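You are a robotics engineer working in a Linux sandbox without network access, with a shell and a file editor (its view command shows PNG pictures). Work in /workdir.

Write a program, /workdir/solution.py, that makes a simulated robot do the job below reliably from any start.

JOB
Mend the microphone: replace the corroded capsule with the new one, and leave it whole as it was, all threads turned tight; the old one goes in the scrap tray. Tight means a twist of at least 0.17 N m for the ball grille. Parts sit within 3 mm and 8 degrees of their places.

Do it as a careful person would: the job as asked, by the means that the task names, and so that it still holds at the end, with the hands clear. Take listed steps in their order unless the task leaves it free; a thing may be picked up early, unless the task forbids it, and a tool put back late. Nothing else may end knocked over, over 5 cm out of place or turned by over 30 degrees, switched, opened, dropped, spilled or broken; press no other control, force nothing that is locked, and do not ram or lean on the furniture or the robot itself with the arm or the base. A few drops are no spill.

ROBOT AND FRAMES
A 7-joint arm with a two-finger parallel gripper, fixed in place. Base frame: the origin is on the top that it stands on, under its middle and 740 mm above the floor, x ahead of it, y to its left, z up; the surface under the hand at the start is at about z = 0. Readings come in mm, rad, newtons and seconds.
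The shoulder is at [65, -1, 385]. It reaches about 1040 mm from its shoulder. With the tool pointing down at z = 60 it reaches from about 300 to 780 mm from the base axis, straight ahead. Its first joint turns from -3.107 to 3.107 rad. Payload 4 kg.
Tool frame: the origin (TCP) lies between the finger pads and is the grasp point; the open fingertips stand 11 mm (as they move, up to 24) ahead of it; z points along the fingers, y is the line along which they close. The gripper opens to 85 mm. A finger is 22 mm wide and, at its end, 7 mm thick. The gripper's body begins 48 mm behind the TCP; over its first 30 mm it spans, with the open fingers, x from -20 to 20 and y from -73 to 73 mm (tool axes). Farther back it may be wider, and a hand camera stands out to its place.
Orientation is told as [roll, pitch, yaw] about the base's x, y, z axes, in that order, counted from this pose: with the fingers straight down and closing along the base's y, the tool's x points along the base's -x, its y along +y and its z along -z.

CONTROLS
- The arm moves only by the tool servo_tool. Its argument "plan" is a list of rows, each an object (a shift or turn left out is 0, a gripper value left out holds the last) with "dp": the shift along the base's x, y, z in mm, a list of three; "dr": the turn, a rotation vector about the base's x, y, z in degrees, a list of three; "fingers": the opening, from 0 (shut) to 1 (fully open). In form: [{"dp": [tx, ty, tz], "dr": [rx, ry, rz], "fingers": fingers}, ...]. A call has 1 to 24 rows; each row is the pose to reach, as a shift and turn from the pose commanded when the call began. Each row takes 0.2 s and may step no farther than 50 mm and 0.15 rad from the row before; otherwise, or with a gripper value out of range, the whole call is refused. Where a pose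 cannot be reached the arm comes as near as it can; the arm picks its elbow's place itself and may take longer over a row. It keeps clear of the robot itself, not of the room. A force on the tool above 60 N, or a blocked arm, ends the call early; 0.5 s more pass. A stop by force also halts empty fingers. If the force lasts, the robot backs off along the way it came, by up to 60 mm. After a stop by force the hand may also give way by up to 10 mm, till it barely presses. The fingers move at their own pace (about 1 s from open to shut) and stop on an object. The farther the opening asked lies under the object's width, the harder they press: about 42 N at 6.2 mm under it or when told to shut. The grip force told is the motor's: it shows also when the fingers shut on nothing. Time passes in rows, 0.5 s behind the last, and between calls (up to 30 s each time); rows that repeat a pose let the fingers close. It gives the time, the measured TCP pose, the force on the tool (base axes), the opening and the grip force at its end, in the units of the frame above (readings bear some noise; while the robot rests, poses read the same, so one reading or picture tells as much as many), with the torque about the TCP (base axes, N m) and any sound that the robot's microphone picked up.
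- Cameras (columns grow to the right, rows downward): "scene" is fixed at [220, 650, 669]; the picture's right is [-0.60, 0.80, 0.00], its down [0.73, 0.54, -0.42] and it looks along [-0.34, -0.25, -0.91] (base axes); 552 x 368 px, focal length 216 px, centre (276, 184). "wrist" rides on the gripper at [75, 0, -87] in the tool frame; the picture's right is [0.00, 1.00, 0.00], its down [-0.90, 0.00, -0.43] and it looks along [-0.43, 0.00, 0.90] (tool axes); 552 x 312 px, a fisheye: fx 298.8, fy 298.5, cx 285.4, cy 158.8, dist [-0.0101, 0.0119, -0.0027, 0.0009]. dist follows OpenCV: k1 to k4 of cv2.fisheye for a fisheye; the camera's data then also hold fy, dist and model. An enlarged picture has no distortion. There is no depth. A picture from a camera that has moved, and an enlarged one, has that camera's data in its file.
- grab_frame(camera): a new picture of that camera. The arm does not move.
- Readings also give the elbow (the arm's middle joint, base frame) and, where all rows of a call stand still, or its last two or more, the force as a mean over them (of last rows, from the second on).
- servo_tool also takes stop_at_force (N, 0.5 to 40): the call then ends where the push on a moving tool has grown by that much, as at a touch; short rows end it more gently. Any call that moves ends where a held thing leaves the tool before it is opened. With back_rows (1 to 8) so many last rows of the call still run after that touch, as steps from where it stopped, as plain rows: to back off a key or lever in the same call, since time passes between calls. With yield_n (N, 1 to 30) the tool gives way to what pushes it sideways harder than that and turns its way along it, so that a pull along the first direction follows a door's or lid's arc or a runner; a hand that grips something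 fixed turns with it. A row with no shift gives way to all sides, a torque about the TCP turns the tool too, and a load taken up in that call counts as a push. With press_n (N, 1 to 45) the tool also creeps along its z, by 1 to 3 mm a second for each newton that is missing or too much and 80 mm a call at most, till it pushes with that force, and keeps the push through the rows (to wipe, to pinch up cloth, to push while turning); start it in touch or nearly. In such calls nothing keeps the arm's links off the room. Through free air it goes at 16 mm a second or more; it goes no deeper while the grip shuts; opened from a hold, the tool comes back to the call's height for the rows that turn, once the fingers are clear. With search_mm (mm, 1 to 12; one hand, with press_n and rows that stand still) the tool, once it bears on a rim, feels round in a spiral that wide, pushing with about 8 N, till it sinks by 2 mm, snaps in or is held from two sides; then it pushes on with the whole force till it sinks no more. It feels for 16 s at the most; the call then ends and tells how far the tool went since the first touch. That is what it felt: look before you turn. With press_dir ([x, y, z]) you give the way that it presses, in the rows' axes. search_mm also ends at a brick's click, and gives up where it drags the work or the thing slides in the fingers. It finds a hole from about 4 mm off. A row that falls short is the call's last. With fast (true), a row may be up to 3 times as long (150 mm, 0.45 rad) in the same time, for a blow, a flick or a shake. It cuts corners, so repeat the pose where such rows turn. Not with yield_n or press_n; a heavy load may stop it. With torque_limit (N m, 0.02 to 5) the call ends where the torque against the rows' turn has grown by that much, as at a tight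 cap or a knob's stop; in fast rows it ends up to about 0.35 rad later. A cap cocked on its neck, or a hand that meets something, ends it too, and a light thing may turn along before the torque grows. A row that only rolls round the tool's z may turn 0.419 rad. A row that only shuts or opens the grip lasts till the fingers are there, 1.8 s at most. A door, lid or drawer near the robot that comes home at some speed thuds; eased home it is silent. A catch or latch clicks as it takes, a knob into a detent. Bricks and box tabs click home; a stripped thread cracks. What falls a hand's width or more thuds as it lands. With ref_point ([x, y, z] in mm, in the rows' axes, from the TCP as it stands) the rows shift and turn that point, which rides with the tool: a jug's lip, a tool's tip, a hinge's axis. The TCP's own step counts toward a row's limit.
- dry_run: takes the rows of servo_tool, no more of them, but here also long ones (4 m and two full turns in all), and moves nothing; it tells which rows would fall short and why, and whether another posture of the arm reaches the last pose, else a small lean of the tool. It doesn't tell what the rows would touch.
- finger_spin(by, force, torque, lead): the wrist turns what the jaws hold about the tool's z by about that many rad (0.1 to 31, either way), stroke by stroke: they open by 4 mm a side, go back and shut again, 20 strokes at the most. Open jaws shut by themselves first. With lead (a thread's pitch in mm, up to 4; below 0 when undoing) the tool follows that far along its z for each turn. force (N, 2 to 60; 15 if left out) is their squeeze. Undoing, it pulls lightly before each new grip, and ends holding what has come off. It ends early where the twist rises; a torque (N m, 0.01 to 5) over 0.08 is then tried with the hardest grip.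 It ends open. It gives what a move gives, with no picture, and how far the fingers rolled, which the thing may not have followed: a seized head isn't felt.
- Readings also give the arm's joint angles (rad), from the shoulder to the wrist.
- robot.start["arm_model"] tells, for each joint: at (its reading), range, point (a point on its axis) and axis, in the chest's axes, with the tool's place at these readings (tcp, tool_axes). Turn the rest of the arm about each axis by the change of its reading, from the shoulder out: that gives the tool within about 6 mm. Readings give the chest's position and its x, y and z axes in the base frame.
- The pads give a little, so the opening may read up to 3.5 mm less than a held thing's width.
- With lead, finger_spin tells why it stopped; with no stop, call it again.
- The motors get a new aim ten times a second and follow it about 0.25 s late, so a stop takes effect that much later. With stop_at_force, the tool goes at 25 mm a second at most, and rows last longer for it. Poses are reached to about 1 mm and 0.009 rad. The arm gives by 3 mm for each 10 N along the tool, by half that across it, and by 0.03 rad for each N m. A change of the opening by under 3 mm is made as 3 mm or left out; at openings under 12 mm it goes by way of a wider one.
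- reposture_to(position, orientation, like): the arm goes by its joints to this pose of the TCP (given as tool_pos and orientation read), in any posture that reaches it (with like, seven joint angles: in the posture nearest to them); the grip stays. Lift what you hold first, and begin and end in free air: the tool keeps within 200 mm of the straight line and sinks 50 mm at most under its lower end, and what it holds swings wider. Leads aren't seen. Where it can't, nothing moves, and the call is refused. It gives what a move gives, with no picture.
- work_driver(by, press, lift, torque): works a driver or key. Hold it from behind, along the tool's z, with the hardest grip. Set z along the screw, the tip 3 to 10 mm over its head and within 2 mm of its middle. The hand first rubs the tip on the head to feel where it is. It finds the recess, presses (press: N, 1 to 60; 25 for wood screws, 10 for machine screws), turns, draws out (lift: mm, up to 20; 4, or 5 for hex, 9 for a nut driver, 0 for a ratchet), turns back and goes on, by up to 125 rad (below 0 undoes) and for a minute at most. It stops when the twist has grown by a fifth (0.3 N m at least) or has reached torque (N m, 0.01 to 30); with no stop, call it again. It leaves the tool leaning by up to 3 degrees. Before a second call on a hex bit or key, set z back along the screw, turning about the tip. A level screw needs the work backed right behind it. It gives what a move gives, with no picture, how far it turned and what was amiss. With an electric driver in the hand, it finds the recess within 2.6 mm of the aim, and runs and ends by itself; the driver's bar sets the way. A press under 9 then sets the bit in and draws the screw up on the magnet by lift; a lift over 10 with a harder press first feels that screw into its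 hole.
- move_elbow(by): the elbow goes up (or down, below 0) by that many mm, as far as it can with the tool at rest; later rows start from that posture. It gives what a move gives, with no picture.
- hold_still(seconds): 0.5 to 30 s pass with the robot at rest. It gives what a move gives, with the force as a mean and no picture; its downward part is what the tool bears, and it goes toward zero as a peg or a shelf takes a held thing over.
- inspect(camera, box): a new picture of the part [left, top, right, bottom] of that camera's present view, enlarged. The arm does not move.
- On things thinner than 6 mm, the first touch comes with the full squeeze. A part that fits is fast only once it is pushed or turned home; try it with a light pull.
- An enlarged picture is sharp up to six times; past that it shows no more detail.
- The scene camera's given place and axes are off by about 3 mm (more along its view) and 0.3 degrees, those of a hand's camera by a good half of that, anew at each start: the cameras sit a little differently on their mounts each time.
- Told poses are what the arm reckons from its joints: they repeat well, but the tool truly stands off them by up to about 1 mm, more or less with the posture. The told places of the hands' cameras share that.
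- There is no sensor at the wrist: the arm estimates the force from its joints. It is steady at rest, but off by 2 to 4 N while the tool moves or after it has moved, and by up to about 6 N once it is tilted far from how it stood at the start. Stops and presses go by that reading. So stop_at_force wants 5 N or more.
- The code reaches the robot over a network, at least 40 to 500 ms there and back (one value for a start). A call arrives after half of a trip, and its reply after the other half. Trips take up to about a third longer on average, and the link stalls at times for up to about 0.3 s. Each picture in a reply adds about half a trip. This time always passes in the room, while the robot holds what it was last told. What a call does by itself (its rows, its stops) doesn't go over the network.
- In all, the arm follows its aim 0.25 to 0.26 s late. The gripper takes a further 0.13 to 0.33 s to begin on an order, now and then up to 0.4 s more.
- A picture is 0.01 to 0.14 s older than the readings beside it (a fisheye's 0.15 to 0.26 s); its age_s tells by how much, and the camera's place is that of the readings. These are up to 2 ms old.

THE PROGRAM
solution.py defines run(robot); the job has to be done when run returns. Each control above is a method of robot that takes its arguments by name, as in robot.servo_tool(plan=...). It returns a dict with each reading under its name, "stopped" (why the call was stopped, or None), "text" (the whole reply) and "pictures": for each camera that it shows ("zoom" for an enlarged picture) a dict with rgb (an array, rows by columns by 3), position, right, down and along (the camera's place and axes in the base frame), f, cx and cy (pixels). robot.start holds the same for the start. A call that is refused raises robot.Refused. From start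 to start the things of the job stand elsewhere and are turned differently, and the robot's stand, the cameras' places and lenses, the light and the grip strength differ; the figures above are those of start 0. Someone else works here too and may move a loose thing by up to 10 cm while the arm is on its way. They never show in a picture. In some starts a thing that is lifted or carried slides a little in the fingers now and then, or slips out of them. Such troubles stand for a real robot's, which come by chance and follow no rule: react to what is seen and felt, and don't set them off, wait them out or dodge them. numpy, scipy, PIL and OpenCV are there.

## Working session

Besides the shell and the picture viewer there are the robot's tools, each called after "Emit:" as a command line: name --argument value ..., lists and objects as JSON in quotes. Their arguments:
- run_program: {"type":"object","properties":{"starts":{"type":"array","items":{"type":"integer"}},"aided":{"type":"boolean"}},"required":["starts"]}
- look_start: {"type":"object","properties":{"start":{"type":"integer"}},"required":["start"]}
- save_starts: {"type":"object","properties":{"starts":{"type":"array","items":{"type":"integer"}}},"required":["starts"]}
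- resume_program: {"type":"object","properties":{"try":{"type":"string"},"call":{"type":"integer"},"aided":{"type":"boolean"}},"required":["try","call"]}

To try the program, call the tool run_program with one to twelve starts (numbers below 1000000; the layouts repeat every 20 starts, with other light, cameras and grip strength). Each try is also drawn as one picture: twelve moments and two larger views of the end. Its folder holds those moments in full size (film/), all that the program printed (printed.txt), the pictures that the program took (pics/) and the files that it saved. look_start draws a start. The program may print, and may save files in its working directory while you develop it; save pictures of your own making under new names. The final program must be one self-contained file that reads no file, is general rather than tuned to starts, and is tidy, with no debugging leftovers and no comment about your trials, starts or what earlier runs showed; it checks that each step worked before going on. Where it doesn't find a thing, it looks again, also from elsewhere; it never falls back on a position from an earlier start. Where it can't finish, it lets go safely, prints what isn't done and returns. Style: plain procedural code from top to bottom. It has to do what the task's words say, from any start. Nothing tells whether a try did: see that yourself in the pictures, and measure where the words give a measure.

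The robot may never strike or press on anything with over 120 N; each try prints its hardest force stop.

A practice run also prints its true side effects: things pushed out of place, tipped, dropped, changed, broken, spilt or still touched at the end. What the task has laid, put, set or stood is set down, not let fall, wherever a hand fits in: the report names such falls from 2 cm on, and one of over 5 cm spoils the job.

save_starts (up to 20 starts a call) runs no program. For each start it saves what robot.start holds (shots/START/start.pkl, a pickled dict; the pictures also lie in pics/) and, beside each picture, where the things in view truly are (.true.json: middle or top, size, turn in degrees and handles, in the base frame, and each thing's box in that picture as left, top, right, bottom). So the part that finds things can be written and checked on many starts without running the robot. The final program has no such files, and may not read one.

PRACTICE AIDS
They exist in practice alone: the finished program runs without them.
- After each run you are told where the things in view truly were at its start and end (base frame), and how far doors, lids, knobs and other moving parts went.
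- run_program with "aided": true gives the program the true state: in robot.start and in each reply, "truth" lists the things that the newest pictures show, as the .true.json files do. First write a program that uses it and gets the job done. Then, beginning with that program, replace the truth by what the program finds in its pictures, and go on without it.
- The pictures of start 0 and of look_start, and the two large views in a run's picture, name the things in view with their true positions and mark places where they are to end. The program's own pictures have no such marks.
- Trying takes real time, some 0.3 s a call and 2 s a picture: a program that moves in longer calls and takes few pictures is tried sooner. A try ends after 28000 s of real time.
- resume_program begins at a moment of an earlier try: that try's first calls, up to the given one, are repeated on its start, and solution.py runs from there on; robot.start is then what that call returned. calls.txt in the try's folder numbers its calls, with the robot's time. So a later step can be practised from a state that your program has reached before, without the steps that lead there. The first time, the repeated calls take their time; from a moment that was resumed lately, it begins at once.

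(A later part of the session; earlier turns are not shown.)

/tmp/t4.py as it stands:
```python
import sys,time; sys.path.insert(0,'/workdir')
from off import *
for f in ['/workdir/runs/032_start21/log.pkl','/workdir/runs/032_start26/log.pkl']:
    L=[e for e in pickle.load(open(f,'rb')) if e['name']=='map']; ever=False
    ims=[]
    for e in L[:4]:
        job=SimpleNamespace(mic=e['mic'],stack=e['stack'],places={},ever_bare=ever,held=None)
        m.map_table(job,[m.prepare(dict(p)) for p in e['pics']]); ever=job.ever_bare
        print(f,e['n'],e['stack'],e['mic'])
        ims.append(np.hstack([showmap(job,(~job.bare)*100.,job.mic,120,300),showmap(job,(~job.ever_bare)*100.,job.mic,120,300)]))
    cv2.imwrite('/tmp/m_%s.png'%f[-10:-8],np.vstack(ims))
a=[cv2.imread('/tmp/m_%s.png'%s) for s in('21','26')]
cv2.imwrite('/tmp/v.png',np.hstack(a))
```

```bash
cd /workdir; cat p3.py
```

```text
# ---------------------------------------------------------------- the arm

def note(job, reading):
    job.reading, job.tcp = reading, np.array(reading["tool_pos"], float)
    job.axes = Rotation.from_euler("xyz", reading["orientation"]).as_matrix() @ TOOL_DOWN
    job.heard += str(reading.get("heard", ""))
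    return reading


def act(job, control, **arguments):
    return note(job, getattr(job.robot, control)(**arguments))


def attitude(heading, lean=0.0):
    return Rotation.from_euler("yz", [-lean, heading - 180.0], degrees=True).as_matrix() @ TOOL_DOWN


def split(axes):
    """An attitude as a heading and the rotation vector that then leans it."""
    turn = np.cross(-UP, axes[:, 2])
    turn *= np.radians(tilt_of(-axes[:, 2])) / (np.linalg.norm(turn) + 1e-12)
    return heading_of(Rotation.from_rotvec(-turn).apply(axes[:, 0])), turn


def angle_between(axes, other):
    return np.degrees(Rotation.from_matrix(axes @ other.T).magnitude())


def bearing(p):
    return heading_of(p - SHOULDER)


def reach_of(p):
    return float(np.linalg.norm(flat(p - SHOULDER)))


def stretch(p, axes):
    return float(np.linalg.norm(p - axes[:, 2] * LINKS[2] - SHOULDER))


def tip_length(opening):
    return 24.3 - 13.3 * (opening / 85.0) ** 2.4


def elbow_circle(p, axes):
    """The middle of the circle on which the elbow can swing, and its radii upward and aside."""
    wrist, extent = p - axes[:, 2] * LINKS[2], stretch(p, axes)
    along, aside = (wrist - SHOULDER) / extent, level(bearing(wrist) + 90)
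    foot = (LINKS[0] ** 2 - LINKS[1] ** 2 + extent ** 2) / (2 * extent)
    radius = np.sqrt(max(LINKS[0] ** 2 - foot ** 2, 1.0))
    return SHOULDER + along * foot, np.cross(along, aside) * radius, aside * radius


def swivel_of(job):
    """How far the elbow is swung aside from its highest place."""
    middle, upward, aside = elbow_circle(job.tcp, job.axes)
    spoke = np.array(job.reading["elbow"]) - middle
    return heading_of([spoke @ upward, spoke @ aside])


def shelf_room(job, p, axes, swivels=(0.0,)):
    """The room that the arm has to spare before the wall and its shelf, at the worst of these swivels."""
    if job.wall is None:
        return np.inf
    (middle, upward, aside), angles = elbow_circle(p, axes), np.radians(swivels)[:, None]
    elbows, wrist = middle + upward * np.cos(angles) + aside * np.sin(angles), p - axes[:, 2] * LINKS[2]
    links = [(SHOULDER, elbows), (elbows, wrist), (wrist, p - axes[:, 2] * 100)]
    points = np.concatenate([np.linspace(*ends, 9).reshape(-1, 3) for ends in links])
    out, slope = (points - job.wall.point) @ job.wall.normal, (SHELF_HEIGHT - BRACE_HEIGHT) / SHELF_DEPTH
    under = (BRACE_HEIGHT + slope * out - points[:, 2]) / np.hypot(1, slope)
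    return float(np.minimum(out, np.maximum(out - SHELF_DEPTH, under)).min()) - ARM_RADIUS


def off_shelf(job, p, axes):
    """The place itself, or the nearest one straight out from the wall that keeps the arm off the shelf."""
    for _ in range(80):
        if shelf_room(job, p, axes) > 12:
            break
        p = p + 5 * job.wall.normal
    return p


def way(job, start, end, axes, step):
    """Poses along a line that bends round the shelf, turning from the present attitude the way
    round that the wrist allows."""
    (h0, lean0), (h1, lean1) = split(job.axes), split(axes)
    joint = np.degrees(job.reading["joint angles"][6])
    wound = joint + wrap(h0 - bearing(start) - joint)
    turn = wrap(h1 - h0)
    if abs(turn) > 10:
        turn = wrap(h1 - bearing(end)) - wound + wrap(bearing(end) - bearing(start))
    angle = np.radians(abs(turn)) + np.linalg.norm(lean1 - lean0)
    count = int(np.ceil(max(np.linalg.norm(end - start) / step, angle / 0.14, 1)))
    poses, last = [], start
    for t in np.arange(1, count + 1) / count:
        turned = Rotation.from_rotvec(lean0 + (lean1 - lean0) * t).as_matrix() @ attitude(h0 + turn * t)
        p = off_shelf(job, start + (end - start) * t, turned)
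        poses += [(q, turned) for q in np.linspace(last, p, int(np.linalg.norm(p - last) / 40) + 2)[1:]]
        last = p
    return poses


def rows(origin, axes, poses):
    """The poses as a plan's rows. A turn that grows past half a circle keeps its sense."""
    plan, last = [], np.zeros(3)
    for p, a in poses:
        turn = Rotation.from_matrix(a @ axes.T).as_rotvec(degrees=True)
        last = min(turn, turn - 360 * unit(turn + 1e-9), key=lambda t: np.linalg.norm(t - last))
        plan.append({"dp": (p - origin).tolist(), "dr": last.tolist()})
    return plan


def safe_rows(job, poses):
    """How many of the poses one call may take before the elbow, which drifts aside as the hand
    goes and turns, could meet the shelf or be kept by it from going up again."""
    swivel, drift = swivel_of(job), 0.0
    for count, (p, axes) in enumerate(poses[:24]):
        drift = max(drift, 0.6 * angle_between(job.axes, axes) + 0.07 * np.linalg.norm(p - job.tcp))
        arc = np.linspace(np.clip(swivel - drift, -90, 0), np.clip(swivel + drift, 0, 90), 11)
        if shelf_room(job, p, axes, arc) < 0:
            return count
    return len(poses[:24])


def follow(job, poses, **options):
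    """Runs through the poses, keeping the elbow off the shelf, and returns why it stopped, if it did."""
    origin, poses = (job.tcp, job.axes), poses + poses[-1:]
    while poses:
        arc = np.linspace(0, swivel_of(job), 7)
        if abs(arc[-1]) > 4 and safe_rows(job, poses) < len(poses[:3]) and shelf_room(job, *origin, arc) > -5:
            act(job, "move_elbow", by=300)
        room_now, room_next = (shelf_room(job, *pose, [swivel_of(job)]) for pose in (origin, poses[0]))
        if room_next < min(-5, room_now):
            return "the arm comes too near the shelf"
        count = max(safe_rows(job, poses), 1)
        if act(job, "servo_tool", plan=rows(*origin, poses[:count]), **options)["stopped"]:
            return job.reading["stopped"]
        origin, poses = poses[count - 1], poses[count:]
    return ""


def move(job, target, axes=None, step=35.0):
    """Goes through free air, as near to the target as the shelf allows, and makes sure of
    arriving with whatever is held."""
    axes = job.axes if axes is None else axes
    target = off_shelf(job, target, axes)
    for _ in range(8 if job.held else 3):
        stopped = follow(job, way(job, job.tcp, target, axes, step))
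        if job.held and stopped:
            check_held(job)
        if stopped and "left the tool" not in stopped:
            break
        if not stopped and np.linalg.norm(job.tcp - target) < 2.5 and angle_between(job.axes, axes) < 1.7:
            return
    job.shunned.append((target, axes))
    if "too near the shelf" in stopped:
        nudge(job, 30 * job.wall.normal)
    raise Setback("the arm did not get there" + (stopped and ": " + stopped))


def line_up(job, target, axes):
    """Moves, then takes out what the joints' friction leaves of the error."""
    move(job, target, axes, 15.0)
    for _ in range(3):
        error = flat(target - job.tcp)
        if np.linalg.norm(error) < 0.35:
            break
        nudge(job, 0.7 * error)


def nudge(job, shift, turn=(0.0, 0.0, 0.0)):
    """Shifts the aim, whatever the tool bears on."""
    return act(job, "servo_tool", plan=[{"dp": list(map(float, shift)), "dr": list(map(float, turn))}] * 2)


def feel(job, target, force, enough=3.0):
    """Goes toward the target till a touch and returns the way left. The force reading wanders,
    so an early stop counts only when it comes again."""
    axes, touches = job.axes, 0
    for _ in range(5):
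        stopped = follow(job, way(job, job.tcp, target, axes, 4.5), stop_at_force=force)
        left = float(np.linalg.norm(job.tcp - target))
        if job.held and "left the tool" in stopped:
            check_held(job)
        else:
            touches += 1
        if not stopped or left < enough or touches == 2:
            break
    return left


def fingers(job, opening):
    for _ in range(3):
        if not act(job, "servo_tool", plan=[{"fingers": float(np.clip(opening / 85.0, 0, 1))}])["stopped"]:
            break
    return job.reading["gripper_width"]


def let_go(job):
    fingers(job, job.reading["gripper_width"] + 16)
    job.held = None


def raise_elbow(job):
    """The elbow drifts aside as the wrist turns; one posture keeps the arm's own error the same."""
    if abs(job.reading["joint angles"][2]) > 0.3:
        act(job, "move_elbow", by=300)


def lookout(place):
    """The point above a place, or near it, where the hand is clear of everything and free to turn."""
    return flat(SHOULDER) + level(bearing(place)) * np.clip(reach_of(place), 400, 650) + UP * SURVEY_HEIGHT


def posture(job, swing, angles):
    """Joint angles with the elbow in line and the wrist's last joint as it is."""
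    wound = np.clip(job.reading["joint angles"][6], -2.3, 2.3)
    return np.array([np.radians(swing), angles[0], 0.0, angles[1], 0.0, angles[2], wound])


def reposture(job, joints):
    """Moves by the joints to these angles."""
    upper_arm = Rotation.from_euler("ZY", joints[:2])
    forearm = upper_arm * Rotation.from_euler("ZY", [-joints[2], joints[3]])
    hand = forearm * Rotation.from_euler("ZYZ", [-joints[4], joints[5], np.pi - joints[6]])
    target = SHOULDER + sum(length * link.apply(UP) for length, link in zip(LINKS, (upper_arm, forearm, hand)))
    act(job, "reposture_to", position=target.tolist(), like=joints.tolist(),
        orientation=Rotation.from_matrix(hand.as_matrix() @ TOOL_DOWN).as_euler("xyz").tolist())


def straighten(job, place):
    """Brings the raised, empty hand to the lookout over a place, with the elbow up. A shoulder
    that is bent over backward swings there before it rights itself, away from the shelf. Where
    the robot's own mast is in the way, the arm stands up well beside it and swings over it."""
    swing, joints = min(bearing(place), MAST_BEARING - 42), np.array(job.reading["joint angles"])
    try:
        if joints[1] < -0.1:
            joints[0] += np.radians(swing - bearing(job.tcp))
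            reposture(job, joints)
        reposture(job, posture(job, swing, WORKING))
    except job.robot.Refused:
        if np.degrees(job.reading["joint angles"][0]) > MAST_BEARING:
            reposture(job, posture(job, MAST_BEARING + 36, STANDING))
        reposture(job, posture(job, swing, STANDING))
        reposture(job, posture(job, swing, WORKING))
    move(job, lookout(place), attitude(split(job.axes)[0]))


def rise(job):
    """Takes the hand up out of everything's way."""
    high = 230.0 if stretch(flat(job.tcp) + UP * 230, job.axes) < WRIST_REACH else 130.0
    if job.tcp[2] < high:
        move(job, flat(job.tcp) + UP * high, step=25.0)
    if reach_of(job.tcp) > 650:
        move(job, flat(lookout(job.tcp)) + UP * max(job.tcp[2], 230.0))
    move(job, lookout(job.tcp), attitude(split(job.axes)[0]))


# ---------------------------------------------------------------- the hand camera

def camera_axes(picture):
    return np.array([picture[key] for key in ("right", "down", "along")], float).T


def with_camera(picture, position, axes):
    return dict(picture, position=position, right=axes[:, 0], down=axes[:, 1], along=axes[:, 2])


def placed(job, picture):
    """Prepares a hand camera picture, with the camera's place corrected by the calibration.
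    The arm settles after a move, so the hand's pose is brought up to date from the picture."""
    job.axes = Rotation.from_matrix(camera_axes(picture) @ camera_axes(job.lens).T).as_matrix()
    job.tcp = picture["position"] - job.axes @ job.lens["position"]
    mount = Rotation.from_rotvec(job.camera_error[3:]).as_matrix() @ camera_axes(job.lens)
    return prepare(with_camera(picture, picture["position"] + job.axes @ job.camera_error[:3], job.axes @ mount))


def snapshot(job):
    return placed(job, job.robot.grab_frame(camera="wrist")["pictures"]["wrist"])


def close_up(job, point, radius):
    """An enlarged picture of what lies within the radius of a point."""
    lens, inward = job.lens, job.axes.T @ (point - job.tcp)
    half = radius * lens["f"] / np.linalg.norm(inward - lens["position"])
    size = np.array(lens["rgb"].shape[1::-1])
    pixel = np.clip(project(lens, inward), 20, size - 20)
    box = [int(v) for v in (*np.maximum(pixel - half, 0), *np.minimum(pixel + half, size))]
    return placed(job, job.robot.inspect(camera="wrist", box=box)["pictures"]["zoom"])


def see_seated(job, name, reach=4.0, picture=None, height_slack=0.05):
    """The part as it sits on the microphone, or None."""
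    middle = job.mic + UP * SEATS[name]
    picture = picture or close_up(job, middle, corners(name).max() + reach + 8)
    return recognise(name, picture, [(level_grid(middle, reach, 2.0), UP)], (3, 3, height_slack, 0.05, 0.05, 0.05))


def see_on_top(job, name):
    """The part on the microphone, be it seated, cocked or merely lying on it, or None."""
    seat, under = job.mic + UP * SEATS[name], [part for part in job.stack if part != name][-1]
    picture = close_up(job, seat + UP * 8, corners(name).max() + 22)
    seen = recognise(name, picture, [(level_grid(seat + UP * over, 4.0, 2.0), UP) for over in (0, 3)],
                     (3, 3, 4, 2, 2, 0.05))
    if seen and seen.share > 0.8:
        return seen
    uncovered = see_seated(job, under, picture=picture)
    if uncovered and uncovered.share > 0.88:
        return None
    guesses = [(level_grid(seat + UP * over, 9.0, 3.0), axis) for over in (0, 7, 14, 21)
               for axis in [UP] + [axis_at(h, tilt) for h in range(0, 360, 45) for tilt in (13, 28)]]
    guesses += [(level_grid(job.mic + UP * (seated_top(under) + rest_height(name, axis)), 12.0, 3.0), axis)
                for axis in resting_axes(name, 30)]
    return recognise(name, picture, guesses, (4, 4, 4, 8, 8, 10))


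def see_resting(job, name, near, reach=18.0):
    """The part as it rests near a place, whichever way up, or None."""
    if near[2] > SEATS["socket"]:
        return see_on_top(job, name)
    picture = close_up(job, near, corners(name).max() + reach + 6)
    guesses = [(level_grid(flat(near) + UP * rest_height(name, axis), reach, 3.0), axis)
               for axis in resting_axes(name, 15)]
    seen = recognise(name, picture, guesses, (5, 5, 4, 6, 6, 10))
    if seen is None:
        return None
    steady = min(GRIPS[name].rests, key=lambda tilt: abs(tilt - tilt_of(seen.axis)))
    axis = axis_at(heading_of(seen.axis), steady)
    drop = rest_height(name, axis) - seen.middle[2]
    if abs(steady - tilt_of(seen.axis)) > 8 or drop < -3.5:
        return seen
    ray = seen.middle - picture["position"]
    fit = fit_edges(name, picture, seen.middle + ray * drop / ray[2], axis, np.eye(3), (3, 3, 0.05, 0.05, 0.05, 5))
    return fit if fit.found else seen


def held_pose(job):
    return job.tcp + job.axes @ job.held.middle, job.axes @ job.held.axis


def see_held(job):
    """The held part's middle and axis in the tool's axes, or None. It has most likely stayed or
    slid along the fingers, so turned poses are tried only where that fits badly."""
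    name = job.held.name
    picture = close_up(job, held_pose(job)[0], corners(name).max() + 16)
    if name == "filter":
        picture["right"] = picture["right"] * min(1.0, job.reading["gripper_width"] / job.held.width)
    middle, axis = held_pose(job)
    shifts = grid_around(np.zeros(3), level(0) / 2, UP, 12.0, 0.8)
    middles, unlikely = middle + shifts @ job.axes.T, np.abs(shifts) @ [0.012, 0.0, 0.002]
    best, best_merit = None, 0.0
    for turn in (0, -5, 5, -10, 10, -16, 16, -24, 24, -33, 33):
        turned = Rotation.from_rotvec(job.axes[:, 1] * np.radians(turn)).apply(axis)
        score = edge_match(name, picture, middles, turned) + 0.5 * colour_match(name, picture, middles, turned)
        fit = fit_edges(name, picture, middles[np.argmax(score - unlikely)], turned, job.axes,
                        (2, 1, 3, 0.05, 4 if turn else 0.05, 0.05))
        merit = fit.share - (0.08 + abs(turn) / 300 if turn else 0) * (2 if name == "grille" else 1)
        if fit.found and merit > best_merit:
            best, best_merit = fit, merit
        if best_merit > 0.84:
            break
    return best and (job.axes.T @ (best.middle - job.tcp), job.axes.T @ best.axis)


def check_held(job):
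    """Follows a part that has slid in the fingers; gives up one that has slipped out. A rigid part
    also shows in the opening. What counts is the change since the first sighting, which takes
    the camera's own error out."""
    held = job.held
    apart = job.reading["gripper_width"] > held.width - 11
    seen = see_held(job) if apart else None
    if seen is None and apart and held.name != "filter":
        return
    if seen is None:
        job.held, job.lost = None, held.name
        raise Setback(f"the {held.name} is no longer in the fingers")
    middle, axis = seen
    if held.bias is None:
        held.bias = (middle - held.middle) * (np.linalg.norm(middle - held.middle) < 2.5)
    slide, ray = middle - held.bias - held.middle, unit(middle - job.lens["position"])
    depth = slide[0] / ray[0]
    along_fingers = slide[2] - depth * ray[2]
    if abs(depth) > 2.2 or axis @ held.axis < np.cos(np.radians(3)):
        held.middle, held.axis = held.middle + slide * [1, 0, 1], axis
    elif abs(along_fingers) > 0.6:
        held.middle = held.middle + UP * along_fingers


# ---------------------------------------------------------------- the table

def cell_of(job, points):
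    cells = np.rint((points[..., :2] - job.cells[0, 0, :2]) / CELL).astype(int)
    return tuple(np.moveaxis(np.clip(cells, 0, len(job.cells) - 1), -1, 0))


def distances(job, point):
    return np.linalg.norm(job.cells - flat(point), axis=-1)


def map_table(job, pictures):
    """Notes which cells show bare mat or the holder's plate from any side, and where the tray stands."""
    if job.pictures:
        job.once_clear = job.once_clear | job.bare | job.vacated | tray_cells(job)
    job.pictures, job.vacated, bare, plate = pictures, False, False, False
    for picture in pictures:
        tint, inside, job.cells = top_view(picture, job.mic, MAP_REACH, 0.0)
        bare = bare | ndimage.binary_opening(inside & (likeness(tint, "mat") > 0.6), iterations=2)
        tint, inside, _ = top_view(picture, job.mic, MAP_REACH, 8.0)
        plate = plate | (inside & is_orange(tint))
    job.bare = ~ndimage.binary_opening(~bare)
    job.plate = ndimage.binary_closing(plate | job.bare) & ~job.bare & (distances(job, job.mic) < 80)
    job.tray = next(filter(None, (spot_tray(picture, job.mic) for picture in pictures)), None)


def find_wall(job):
    """The bench's front edge is the mat's longest straight border nearby; the wall stands across from it."""
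    sides = np.array([level(heading) for heading in range(360)])
    extents = job.cells[job.bare & (distances(job, job.mic) < MAP_REACH)][::5] @ sides.T
    borders = np.percentile(extents, 99.8, axis=0)
    front = np.sum(extents > borders - 12, axis=0).argmax()
    job.wall = SimpleNamespace(point=sides[front] * (borders[front] - BENCH_DEPTH), normal=sides[front])


def hidden_by(job, name):
    """The cells that a resting part hides from the nearest of the survey's eyes."""
    middle = job.places[name].middle
    eye = min((picture["position"] for picture in job.pictures), key=lambda p: np.linalg.norm(p - middle))
    return np.linalg.norm(np.cross(middle - eye, unit(job.cells - eye)), axis=-1) < size_of(name) + 9


def tray_cells(job):
    cells = np.zeros(job.bare.shape, np.uint8)
    if job.tray:
        cv2.fillConvexPoly(cells, np.stack(cell_of(job, job.tray.box)[::-1], 1).astype(np.int32), 1)
    return cells > 0


def relief(job, without=None):
    """How high things may stand over each cell, a margin included; 0 over bare mat."""
    from_mic, tray = distances(job, job.mic), tray_cells(job)
    taken = ndimage.binary_opening(~job.bare & ~job.plate)
    heights = taken * np.minimum(12 + 2.2 * CELL * ndimage.distance_transform_edt(taken), 275.0)
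    heights *= ~(job.vacated | (hidden_by(job, without) if without in job.places else np.False_))
    heights[job.plate] = 9
    heights[(taken & (from_mic < 48) & ~job.once_clear) | (from_mic < 24)] = 45
    for name in job.stack:
        heights[from_mic < corners(name)[:, 0].max()] = seated_top(name)
    heights[ndimage.binary_dilation(tray, iterations=3) & (heights > 24) & (from_mic > 48)] = 24
    heights[tray] = 24
    heights[ndimage.binary_erosion(tray, iterations=2)] = 4
    for name, place in job.places.items():
        if name != without:
            heights[distances(job, place.middle) < size_of(name)] = place.middle[2] + rest_height(name, -place.axis)
    return ndimage.maximum_filter(heights, size=5)


def hull(opening, held=None):
    """Points all over the hand and the wrist, and over what is held, in the tool's axes."""
    half, knuckle = opening / 2, 58 + 0.18 * opening
    boxes = [((-11, 11), (half, half + 8), (-15, tip_length(opening))),
             ((-13, 13), (half, half + 17), (-20, 3)),
             ((-15, 15), (half, 40 + 0.38 * opening), (-48, -20)),
             ((-20, 20), (0, knuckle), (-90, -48)),
             ((-78, 40), (0, 22), (-105, -58)),
             ((-40, 40), (0, 40), (-150, -72)),
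             ((40, 98), (0, 18), (-112, -84)),
             ((40, 92), (0, 48), (-178, -142)),
             ((-48, 48), (0, 48), (-360, -150))]
    points = []
    for box in boxes:
        ticks = [np.linspace(low, high, int((high - low) / 11) + 2) for low, high in box]
        points.append(np.stack(np.meshgrid(*ticks), -1).reshape(-1, 3))
    points += [p * [1, -1, 1] for p in points]
    if held:
        angles = np.linspace(0, 2 * np.pi, 16, endpoint=False)
        body = np.concatenate([ring(r, h, angles) for r, h in corners(held.name)])
        points.append(held.middle + body @ axes_around(held.axis))
    return np.concatenate(points)


def headroom(job, heights, points, p, axes):
    """How far each point of the hand in this pose stays above the things under it."""
    world = p + points @ axes.T
    under = heights[cell_of(job, world)]
    return np.where(under > 0, world[:, 2] - under, 99.0)


def crossing(job, target, axes):
    """The poses of the lowest level way to above the target that keeps well over everything."""
    heights, points = relief(job), hull(job.reading["gripper_width"], job.held)
    clearance = 60.0 if np.linalg.norm(flat(target - job.tcp)) > 40 else 10.0
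    top = max(job.tcp[2], target[2])
    while True:
        poses = way(job, flat(job.tcp) + UP * top, flat(target) + UP * top, axes, 10.0)
        lowest = min(top + (points @ a[2]).min() for _, a in poses)
        if top >= SURVEY_HEIGHT or (lowest > clearance
                                    and all(headroom(job, heights, points, p, a).min() > 15 for p, a in poses)):
            return poses
        top += 10.0


def in_reach(job, target, axes):
    """Whether the arm can travel to the target."""
    poses = crossing(job, target + UP * 40, axes)
    top = poses[0][0][2]
    poses = [(flat(job.tcp) + UP * top, job.axes), *poses[::-(len(poses) // 10 + 1)][::-1], (target, axes)]
    return "every row is in reach" in job.robot.dry_run(plan=rows(job.tcp, job.axes, poses))["text"]


def travel(job, target, axes):
    """Goes up as far as the things on the way ask, across, and down to the target."""
    top = crossing(job, target, axes)[0][0][2]
    if top > job.tcp[2] + 1:
        move(job, flat(job.tcp) + UP * top, step=25.0)
    move(job, flat(target) + UP * top, axes)
    if top > target[2] + 1:
        move(job, target, axes, 25.0)


def look_round(job, place):
    """Pictures of the table, taken from above a place toward four sides."""
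    if job.tcp[2] < SURVEY_HEIGHT - 40:
        rise(job)
    side = 1 if job.reading["joint angles"][6] > 0 else -1
    for turn in (135, 45, -45, -135):
        move(job, lookout(place), attitude(bearing(place) + side * turn))
        yield snapshot(job)


def look_further(job, place):
    """Like look_round, for a place that the arm may not get over: it looks from as near as it comes."""
    try:
        move(job, lookout(place), attitude(bearing(place)))
    except Setback:
        place = job.tcp
    return list(look_round(job, place))


def survey(job, further=()):
    pictures = list(look_round(job, job.mic))
    map_table(job, pictures + [picture for place in further for picture in look_further(job, place)])


def candidates(job, name, least=0.5):
    """Poses at which the last survey's pictures look like the part, the best first. It is looked
    for where its main colour shows, and above all where something has come since an earlier survey."""
    edge_near = ndimage.distance_transform_edt(~job.bare) * CELL
    likely = (edge_near > 4) & (edge_near < 50) & (distances(job, job.mic) > 28)
    for other, place in job.places.items():
        if other != name:
            likely &= distances(job, place.middle) > size_of(other)
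    likely[1::2], likely[:, 1::2] = False, False
    spots, size, tray = job.cells[likely], corners(name)[:, 0].max(), tray_cells(job)
    tinted, seen_by = 0.0, 0.0
    for picture in job.pictures:
        tint, inside = sample(picture["tint"], project(picture, spots + UP * 1.3 * size))
        tinted, seen_by = tinted + inside * likeness(tint, MAIN_COLOURS[name]), seen_by + inside
    newly_taken = job.once_clear & ~ndimage.binary_dilation(tray, iterations=4)
    spots = spots[(tinted > 0.2 * seen_by) | newly_taken[likely]]
    tiles, found = np.floor(spots[:, :2] / 60).astype(int), []
    for tile in np.unique(tiles, axis=0):
        near = spots[np.all(tiles == tile, axis=1)]
        views = sorted(job.pictures, key=lambda p: -colour_match(name, p, near + UP * size, UP).max())[:2]
        if colour_match(name, views[0], near + UP * size, UP).max() < 0.3:
            continue
        cells = cell_of(job, near)
        for axis in resting_axes(name, 60 if name == "grille" else 30):
            middles = near + UP * (rest_height(name, axis) + 4.0 * tray[cells][:, None])
            score = np.mean([colour_match(name, picture, middles, axis) for picture in views], axis=0)
            score += 0.25 * job.once_clear[cells]
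            found.append((score.max(), SimpleNamespace(middle=middles[score.argmax()], axis=axis)))
    best = []
    for score, place in sorted(found, key=lambda entry: -entry[0]):
        if score > least and all(np.linalg.norm(flat(place.middle - other.middle)) > 25 for other in best):
            best.append(place)
    return best


def search(job, name):
    """Yields where the part may be: from a new look at the table, from a wider look, and then
    wherever there is a faint likeness."""
    wider, tried = [job.mic + 240 * level(bearing(job.mic) + turn) for turn in (90, 180, 270, 0)], []
    for further, least in (((), 0.5), (wider, 0.5), ((), 0.3)):
        survey(job, further)
        fresh = [place for place in candidates(job, name, least)
                 if all(np.linalg.norm(flat(place.middle - other.middle)) > 20 for other in tried)]
        tried += fresh[:5]
        yield from fresh[:5]


def whereabouts(job, name):
    """Where the part is thought to rest; if that is not known, it is looked for."""
    if job.reading["clock"] > TIME_LIMIT:
        raise Unfinished("the job is taking too long")
    if name not in job.places:
        place = next(job.searches.setdefault(name, search(job, name)), None)
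        if place is None:
            job.lost = name
            raise Setback(f"the {name} is nowhere to be seen within reach")
        job.places[name] = place
    return job.places[name]
```

```bash
cd /workdir; cat p2.py; cat p9.py; cat t4.py; cat pr.sh
```

```text
def skin(name, eye):
    """Points of each colour that the part shows to the eye, and points just outside its outline."""
    profile, shape = PROFILES[name], corners(name)
    patches, rim = {}, []
    for start, end, row in zip(shape[:-1], shape[1:], profile):
        length = np.linalg.norm(end - start)
        count = int(length / 2.5)
        for t in (np.arange(count) + 0.5) / max(count, 1):
            radius, height = start + t * (end - start)
            circle = ring(radius, height, np.linspace(0, 2 * np.pi, int(radius * 1.3) + 2, endpoint=False) + t)
            outward = (unit(circle * [1, 1, 0]) * (end[1] - start[1]) + UP * (start[0] - end[0])) / length
            circle = circle[np.sum(outward * unit(eye - circle), axis=1) > 0.3]
            patches.setdefault(row[2], []).append(circle[in_sight(name, circle, eye)])
        rim.append(ring(*end, np.linspace(0, 2 * np.pi, 32, endpoint=False)))
    patches = {colour: np.concatenate(points) for colour, points in patches.items()}
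    view = axes_around(unit(eye))
    rim = np.concatenate(rim) - eye
    rim = eye - rim * (np.linalg.norm(eye) / (rim @ view[2]))[:, None]
    around = ring(1.0, 0.0, np.linspace(0, 2 * np.pi, 36, endpoint=False)) @ view
    edge = np.max(rim @ around.T, axis=0)
    cosines = np.maximum(around @ around.T, 1e-3)
    outside = around * (np.min(edge / cosines, axis=1) + 2.5)[:, None]
    return {colour: points for colour, points in patches.items() if len(points) >= 5}, outside


# ---------------------------------------------------------------- reading pictures

def prepare(picture):
    """Adds 'tint': each pixel's colour in the terms of COLOURS, so whatever the light."""
    blur = max(0.6, picture["f"] / 1100.0)
    log = np.log(cv2.GaussianBlur(picture["rgb"].astype(np.float32), (0, 0), blur) + 6.0)
    tint = np.dstack([log[..., 0] - log[..., 1], log[..., 2] - log[..., 1], log.mean(axis=2)])
    pixels = tint[::3, ::3].reshape(-1, 3)
    mat = np.array([-0.19, -0.18, np.median(pixels[:, 2])])
    for radius in (0.14, 0.08, 0.05):
        green = pixels[np.linalg.norm(pixels[:, :2] - mat[:2], axis=1) < radius]
        if len(green) > 200:
            mat = np.median(green, axis=0)
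    picture["tint"] = (tint - mat).astype(np.float32)
    return picture


def likeness(tint, colour):
    """From 0 to 1, how well the tints go with a colour, or with what the parts stand before."""
    if colour == "ground":
        return np.maximum(likeness(tint, "mat"), np.clip((tint[..., 0] - 0.33) / 0.12, 0, 1))
    mean, spread = np.array(COLOURS[colour], np.float32)
    return 1.0 / (1.0 + (np.sum(((tint - mean) / spread) ** 2, axis=-1) / 4.0) ** 2)


def colour_match(name, picture, middles, axis, alone=False):
    """From 0 to 1 for each of these nearby places, how like the part the picture looks there: in
    all its colours and the ground around it, or alone in the most telling colour that shows."""
    axes = axes_around(axis)
    patches, outside = skin(name, axes @ (picture["position"] - middles.mean(axis=0)))
    areas = [*patches.items(), ("ground", outside)]
    if alone:
        areas = [max(patches.items(), key=lambda patch: (patch[0] == MAIN_COLOURS[name], len(patch[1])))]
    total, weights = 0.0, 0.0
    for colour, points in areas:
        tint, inside = sample(picture["tint"], project(picture, middles[:, None] + points @ axes))
        weight = weights if colour == "ground" else np.sqrt(len(points))
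        total = total + weight * np.mean(likeness(tint, colour) * inside, axis=1)
        weights += weight
    return total / weights


def edge_strength(picture, pixels, normals, half):
    """From 0 to 1, how strongly the picture changes across these pixels."""
    a, inside = sample(picture["tint"], pixels + normals * half)
    b, _ = sample(picture["tint"], pixels - normals * half)
    contrast = np.linalg.norm((a - b) * [2.5, 2.5, 1.0], axis=-1)
    return inside * contrast / (contrast + 0.15)


def drawn(name, picture, middle, axis):
    """The part's lines at a pose: points from its middle, their pixels and normals, pixels per mm."""
    axes = axes_around(axis)
    points, tangents = outline(name, axes @ (picture["position"] - middle))
    points, tangents = points @ axes, tangents @ axes
    pixels = project(picture, middle + points)
    along = unit(project(picture, middle + points + 0.1 * tangents) - pixels)
    scale = np.linalg.norm(project(picture, middle + picture["right"]) - project(picture, middle))
    return points, pixels, along[:, ::-1] * [1, -1], scale


def edge_match(name, picture, middles, axis):
    """From 0 to 1 for each of these nearby places, how well the part's lines meet edges."""
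    points, _, normals, scale = drawn(name, picture, middles.mean(axis=0), axis)
    pixels = project(picture, middles[:, None] + points)
    return edge_strength(picture, pixels, normals, max(1.0, 0.35 * scale)).mean(axis=1)


def fit_edges(name, picture, middle, axis, frame, slack):
    """Draws the part's lines onto the picture's edges. slack tells how far it may shift along
    (mm) and turn about (degrees) each of the frame's columns. Returns its pose, the share of
    the lines that lie on edges, and whether that and its colour show it to be the part."""
    slack = np.concatenate([slack[:3], np.radians(slack[3:])])
    moved, share = np.zeros(6), 0.0
    for reach in (1.6, 1.6, 1.0, 1.0, 0.6, 0.6, 0.45):
        points, pixels, normals, scale = drawn(name, picture, middle, axis)
        offsets = np.linspace(-1, 1, 25) * max(reach, 1.5 / scale)
        strength = edge_strength(picture, pixels[:, None] + normals[:, None] * offsets[:, None] * scale,
                                 normals[:, None], max(0.8, 0.15 * scale))
        votes = strength * np.exp(-0.5 * (offsets / offsets[-1]) ** 2)
        votes = np.maximum(votes - 0.85 * votes.max(axis=1, keepdims=True), 0) * (
            np.abs(offsets - offsets[votes.argmax(axis=1)][:, None]) < 0.4) + 1e-12
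        miss = votes @ offsets / votes.sum(axis=1)
        trust = np.clip((strength.max(axis=1) - 0.2) / 0.3, 0, 1)
        motions = [np.tile(d, (len(points), 1)) for d in frame.T] + [np.cross(d, points) for d in frame.T]
        slopes = np.stack([np.sum((project(picture, middle + points + 0.01 * m) - pixels) * normals, axis=1)
                           for m in motions], 1) / (0.01 * scale)
        step = np.zeros(6)
        for _ in range(4):
            weight = trust / (1 + ((miss - slopes @ step) / (0.35 * reach)) ** 2) ** 2 / 0.6 ** 2
            step = np.linalg.solve(slopes.T @ (slopes * weight[:, None]) + np.diag(slack ** -2.0),
                                   slopes.T @ (weight * miss) - moved / slack ** 2)
        share = float(np.mean((trust > 0.5) & (np.abs(miss - slopes @ step) < 0.22)))
        moved += step
        middle = middle + frame @ step[:3]
        axis = Rotation.from_rotvec(frame @ step[3:]).apply(axis)
    found = share > 0.55 and colour_match(name, picture, middle[None], axis, alone=True)[0] > 0.35
    return SimpleNamespace(middle=middle, axis=axis, share=share, found=found)


def grid_around(middle, first, second, reach, step):
    ticks = np.arange(-reach, reach + 1e-6, step)
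    return middle + (ticks[:, None, None] * first + ticks[None, :, None] * second).reshape(-1, 3)


def level_grid(middle, reach, step):
    return grid_around(middle, level(0), level(90), reach, step)


def resting_axes(name, step):
    """The ways in which the part can rest on something flat."""
    return [UP, -UP] + [axis_at(h, tilt) for tilt in GRIPS[name].rests[1:-1] for h in range(0, 360, step)]


def recognise(name, picture, guesses, slack):
    """The best fit among the guesses, each a level grid of middles with an axis, or None."""
    rough = []
    for middles, axis in guesses:
        score = colour_match(name, picture, middles, axis) + 0.5 * edge_match(name, picture, middles, axis)
        rough.append((score.max(), middles[score.argmax()], axis))
    best, best_score = None, 0.0
    for _, middle, axis in sorted(rough, key=lambda entry: -entry[0])[:8]:
        middles = level_grid(middle, 3.0, 0.5)
        middle = middles[edge_match(name, picture, middles, axis).argmax()]
        fit = fit_edges(name, picture, middle, axis, np.eye(3), slack)
        length = len(drawn(name, picture, fit.middle, fit.axis)[0]) / (8.0 * corners(name)[:, 0].max())
        score = (colour_match(name, picture, fit.middle[None], fit.axis)[0]
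                 + fit.share + 0.25 * length * (2 * fit.share - 1))
        if fit.found and score > best_score:
            best, best_score = fit, score
    return best


def top_view(picture, around, reach, height):
    """The picture's tints on a level square of cells, which cells it shows, and their places."""
    places = level_grid(flat(around) + UP * height, reach, CELL)
    places = places.reshape(int(np.sqrt(len(places))), -1, 3)
    tint, inside = sample(picture["tint"], project(picture, places))
    return tint, inside & ((places - picture["position"]) @ picture["along"] > 0), places


def blobs(mask, places):
    """Each patch of the mask as its cells, its rectangle's middle, long side and short side."""
    labels, count = ndimage.label(ndimage.binary_closing(mask, iterations=2))
    for label in np.flatnonzero(np.bincount(labels.ravel(), minlength=count + 1)[1:] > 150) + 1:
        cells = labels == label
        middle, sides, _ = cv2.minAreaRect(places[cells][:, :2].astype(np.float32))
        yield cells, flat(middle), max(sides), min(sides)


def is_orange(tint):
    return (tint[..., 0] > 0.38) & (tint[..., 0] < 0.95) & (tint[..., 1] < -0.13)


def spot_holders(picture):
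    """Places of orange plates that lie on the mat; those drawn on the leaflet lie on paper."""
    tint, inside, places = top_view(picture, SHOULDER, 950.0, 10.0)
    mat = likeness(tint, "mat") > 0.5
    found = []
    for cells, middle, long, short in blobs(inside & is_orange(tint), places):
        away = ndimage.distance_transform_edt(~cells) * CELL
        on_mat = np.mean(mat[(away > 8) & (away < 25) & inside])
        if 50 < long < 190 and 30 < short < 130 and on_mat > 0.4 and reach_of(middle) > 250:
            found.append((on_mat - abs(long - 115) / 300 - abs(short - 65) / 300, middle))
    return found


def spot_tray(picture, around):
    """The scrap tray's middle and outline, if the picture shows it whole."""
    tint, inside, places = top_view(picture, around, MAP_REACH, 16.0)
    red = inside & (tint[..., 0] > 0.5) & (tint[..., 1] > -0.1)
    for cells, middle, long, short in blobs(red, places):
        if abs(long - 110) < 16 and abs(short - 85) < 16 and cells.sum() * CELL ** 2 > 0.6 * long * short:
            box = cv2.boxPoints(cv2.minAreaRect(places[cells][:, :2].astype(np.float32)))
            return SimpleNamespace(middle=middle, box=box)
    return None


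# ---------------------------------------------------------------- development wrapper
import pickle as _pk, time as _tm
np.set_printoptions(precision=1,suppress=True,linewidth=200)
_D=dict(truth={},log=[],job=None,pic=None)
_N={'grille':'ball grille','filter':'pop filter','old capsule':'corroded capsule','new capsule':'new capsule'}
import builtins as _b
_F=open('dev.txt','w'); _OUT=[]
def print(*a):
    _b.print(*a,file=_F,flush=True)
    if a and isinstance(a[0],str) and a[0][:1] not in ' #': _OUT.append(' '.join(map(str,a))[:100])
class _Rob:
    def __init__(s,r): s.r=r; s.start=r.start; s.Refused=r.Refused; s.n=0
    def __getattr__(s,k):
        def f(**kw):
            s.n+=1
            try: r=getattr(s.r,k)(**kw)
            except s.r.Refused as e: print('   REFUSED',k,e); raise
            if k in('inspect','grab_frame'): _D['truth']={t['name']:t for t in r.get('truth',[]) if 'centre' in t}
            st=r.get('stopped')
            if k=='dry_run':
                if 'every row is in reach' not in r['text']: print('   #%d dry'%s.n,r['text'][:200].replace('\n',' '))
            elif (st and 'as much as was asked' not in st) or r.get('heard') or k in('finger_spin','reposture_to') or 'search_mm' in kw:
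                print('   #%d t%.0f'%(s.n,r['clock']),k,(st or '')[:90],'|',r.get('heard',''),r.get('fingers rolled',''),r['tool_pos'],r['force'],r['gripper_width'])
            return r
        return f
def _w(name,post=None,pre=False):
    f=globals()[name]
    def g(*a,**k):
        job=_D['job']=a[0] if isinstance(a[0],SimpleNamespace) else _D['job']
        if pre: print('#%d t%.0f %s'%(job.robot.n,job.reading['clock'],name),[x for x in a[1:] if isinstance(x,str)],'q',np.array(job.reading['joint angles']))
        r=f(*a,**k)
        if post: post(r,*a,**k)
        return r
    globals()[name]=g
def _p(picture): return {k:v for k,v in picture.items() if k!='tint'}
def _see(kind):
    def post(r,job,name,*a,**k):
        t=_D['truth'].get(_N.get(name))
        _D['log'].append(dict(name=name,kind=kind,pic=_p(_D['pic']),res=r,truth=t,n=job.robot.n,tcp=job.tcp,axes=job.axes,args=[x for x in a if not isinstance(x,dict)],mic=job.mic,stack=list(job.stack)))
        if job.stack: print('   %s#%d'%(kind,job.robot.n),name,None if r is None else '%s tilt %.1f sh %.2f'%(r.middle,tilt_of(r.axis),r.share),'| true',t and (t['centre'],t['tilt']))
    return post
_w('placed',lambda r,job,p:_D.update(pic=r))
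_w('see_seated',_see('seated')); _w('see_on_top',_see('top')); _w('see_resting',_see('rest'))
def _sh(r,job):
    t=_D['truth'].get(_N[job.held.name]); h=job.held
    res=r and SimpleNamespace(middle=job.tcp+job.axes@r[0],axis=job.axes@r[1],share=0)
    _D['log'].append(dict(name=h.name,kind='held',pic=_p(_D['pic']),res=res,truth=t,n=job.robot.n,tcp=job.tcp,axes=job.axes,belief=(h.middle,h.axis),w=job.reading['gripper_width']))
    print('   held#%d'%job.robot.n,h.name,'w',job.reading['gripper_width'],r and ('seen-belief',r[0]-h.middle,'turn %.1f'%np.degrees(np.cross(h.axis,r[1])[1])),t and ('true-belief',job.axes.T@(np.array(t['centre'])-job.tcp)-h.middle,'tilt',round(tilt_of(job.axes@h.axis)),t['tilt']))
_w('see_held',_sh)
for _n in 'take_off withdraw take_stock survey pick_up set_down put_in_tray bring_over press_capsule screw_on'.split(): _w(_n,pre=True)
_w('calibrate',lambda r,job:print('   calib',job.mic,job.camera_error[:3],np.degrees(job.camera_error[3:]),len(job.sightings)))
_w('candidates',lambda r,job,n,*a:print('   cand',n,[(c.middle.round().tolist(),round(heading_of(c.axis)),round(tilt_of(c.axis))) for c in r[:3]]))
_w('choose_grip',lambda r,job,n,p,aim:print('   grip',n,aim,r and (round(r.heading),round(r.lean),r.opening,r.margin,round(r.cost,1)),'bearing',round(bearing(p.middle))))
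_w('choose_spot',lambda r,job:print('   spot',r.spot.round(),round(r.heading),round(r.lean),round(r.cost,1)))
_w('sink',lambda r,job,*a,**k:print('   sink over %.1f'%r,job.tcp,job.reading['force']))
_w('twist_held',lambda r,job:print('   twist %.2f'%r))
_w('is_bare',lambda r,job,s:r or print('   not bare',s))
def _mp(r,job,pics):
    _D['log'].append(dict(name='map',kind='map',pics=[_p(p) for p in pics],mic=job.mic,truth=_D['truth'],n=job.robot.n,places=dict(job.places),stack=list(job.stack))); print('   tray',job.tray and job.tray.middle)
_w('map_table',_mp)
def _act(r,job,control,**k):
    room=shelf_room(job,job.tcp,job.axes,[swivel_of(job)])
    if room<40 or (control=='move_elbow' and room<120): print('   room#%d'%job.robot.n,control,len(k.get('plan',[])),'room %.0f swivel %.0f'%(room,swivel_of(job)),job.tcp,np.array(job.reading['joint angles']))
_w('act',_act)
_main=run
def run(robot):
    try: _main(_Rob(robot))
    finally: _pk.dump(_D['log'],open('log.pkl','wb')); print('cpu',round(_tm.process_time())); _b.print(' | '.join(_OUT))
def begin_resumed(robot):
    st = dict(robot.start)
    if 'wrist' not in st.get('pictures', {}):
        st = robot.hold_still(seconds=1.0); st['pictures'] = robot.grab_frame(camera='wrist')['pictures']
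    robot.start = st
    return begin(robot)

# force log
ATTEMPTS=3
_w('thrust',lambda r,job,d,*a:print('      thrust',d,(job.tcp-job.mic).round(1),r['force'],r['wrist_torque'],r['gripper_width'],r['grip_force'],r.get('heard',''),r['stopped'] or '',np.array(r['joint angles']).round(2).tolist() if abs(d)>3 else ''))
STEPS[:]=STEPS[:4]
# usage: pr.sh RUN START [grep -v pattern]
sed -e 's/array(//g; s/np.float64(//g; s/\])/]/g' -e "s/('seen-belief',/s-b/; s/('true-belief',/t-b/" /workdir/runs/$(printf %03d $1)_start$2/dev.txt | grep -v "${3:-ZZZ}" | cut -c1-${4:-190}
```

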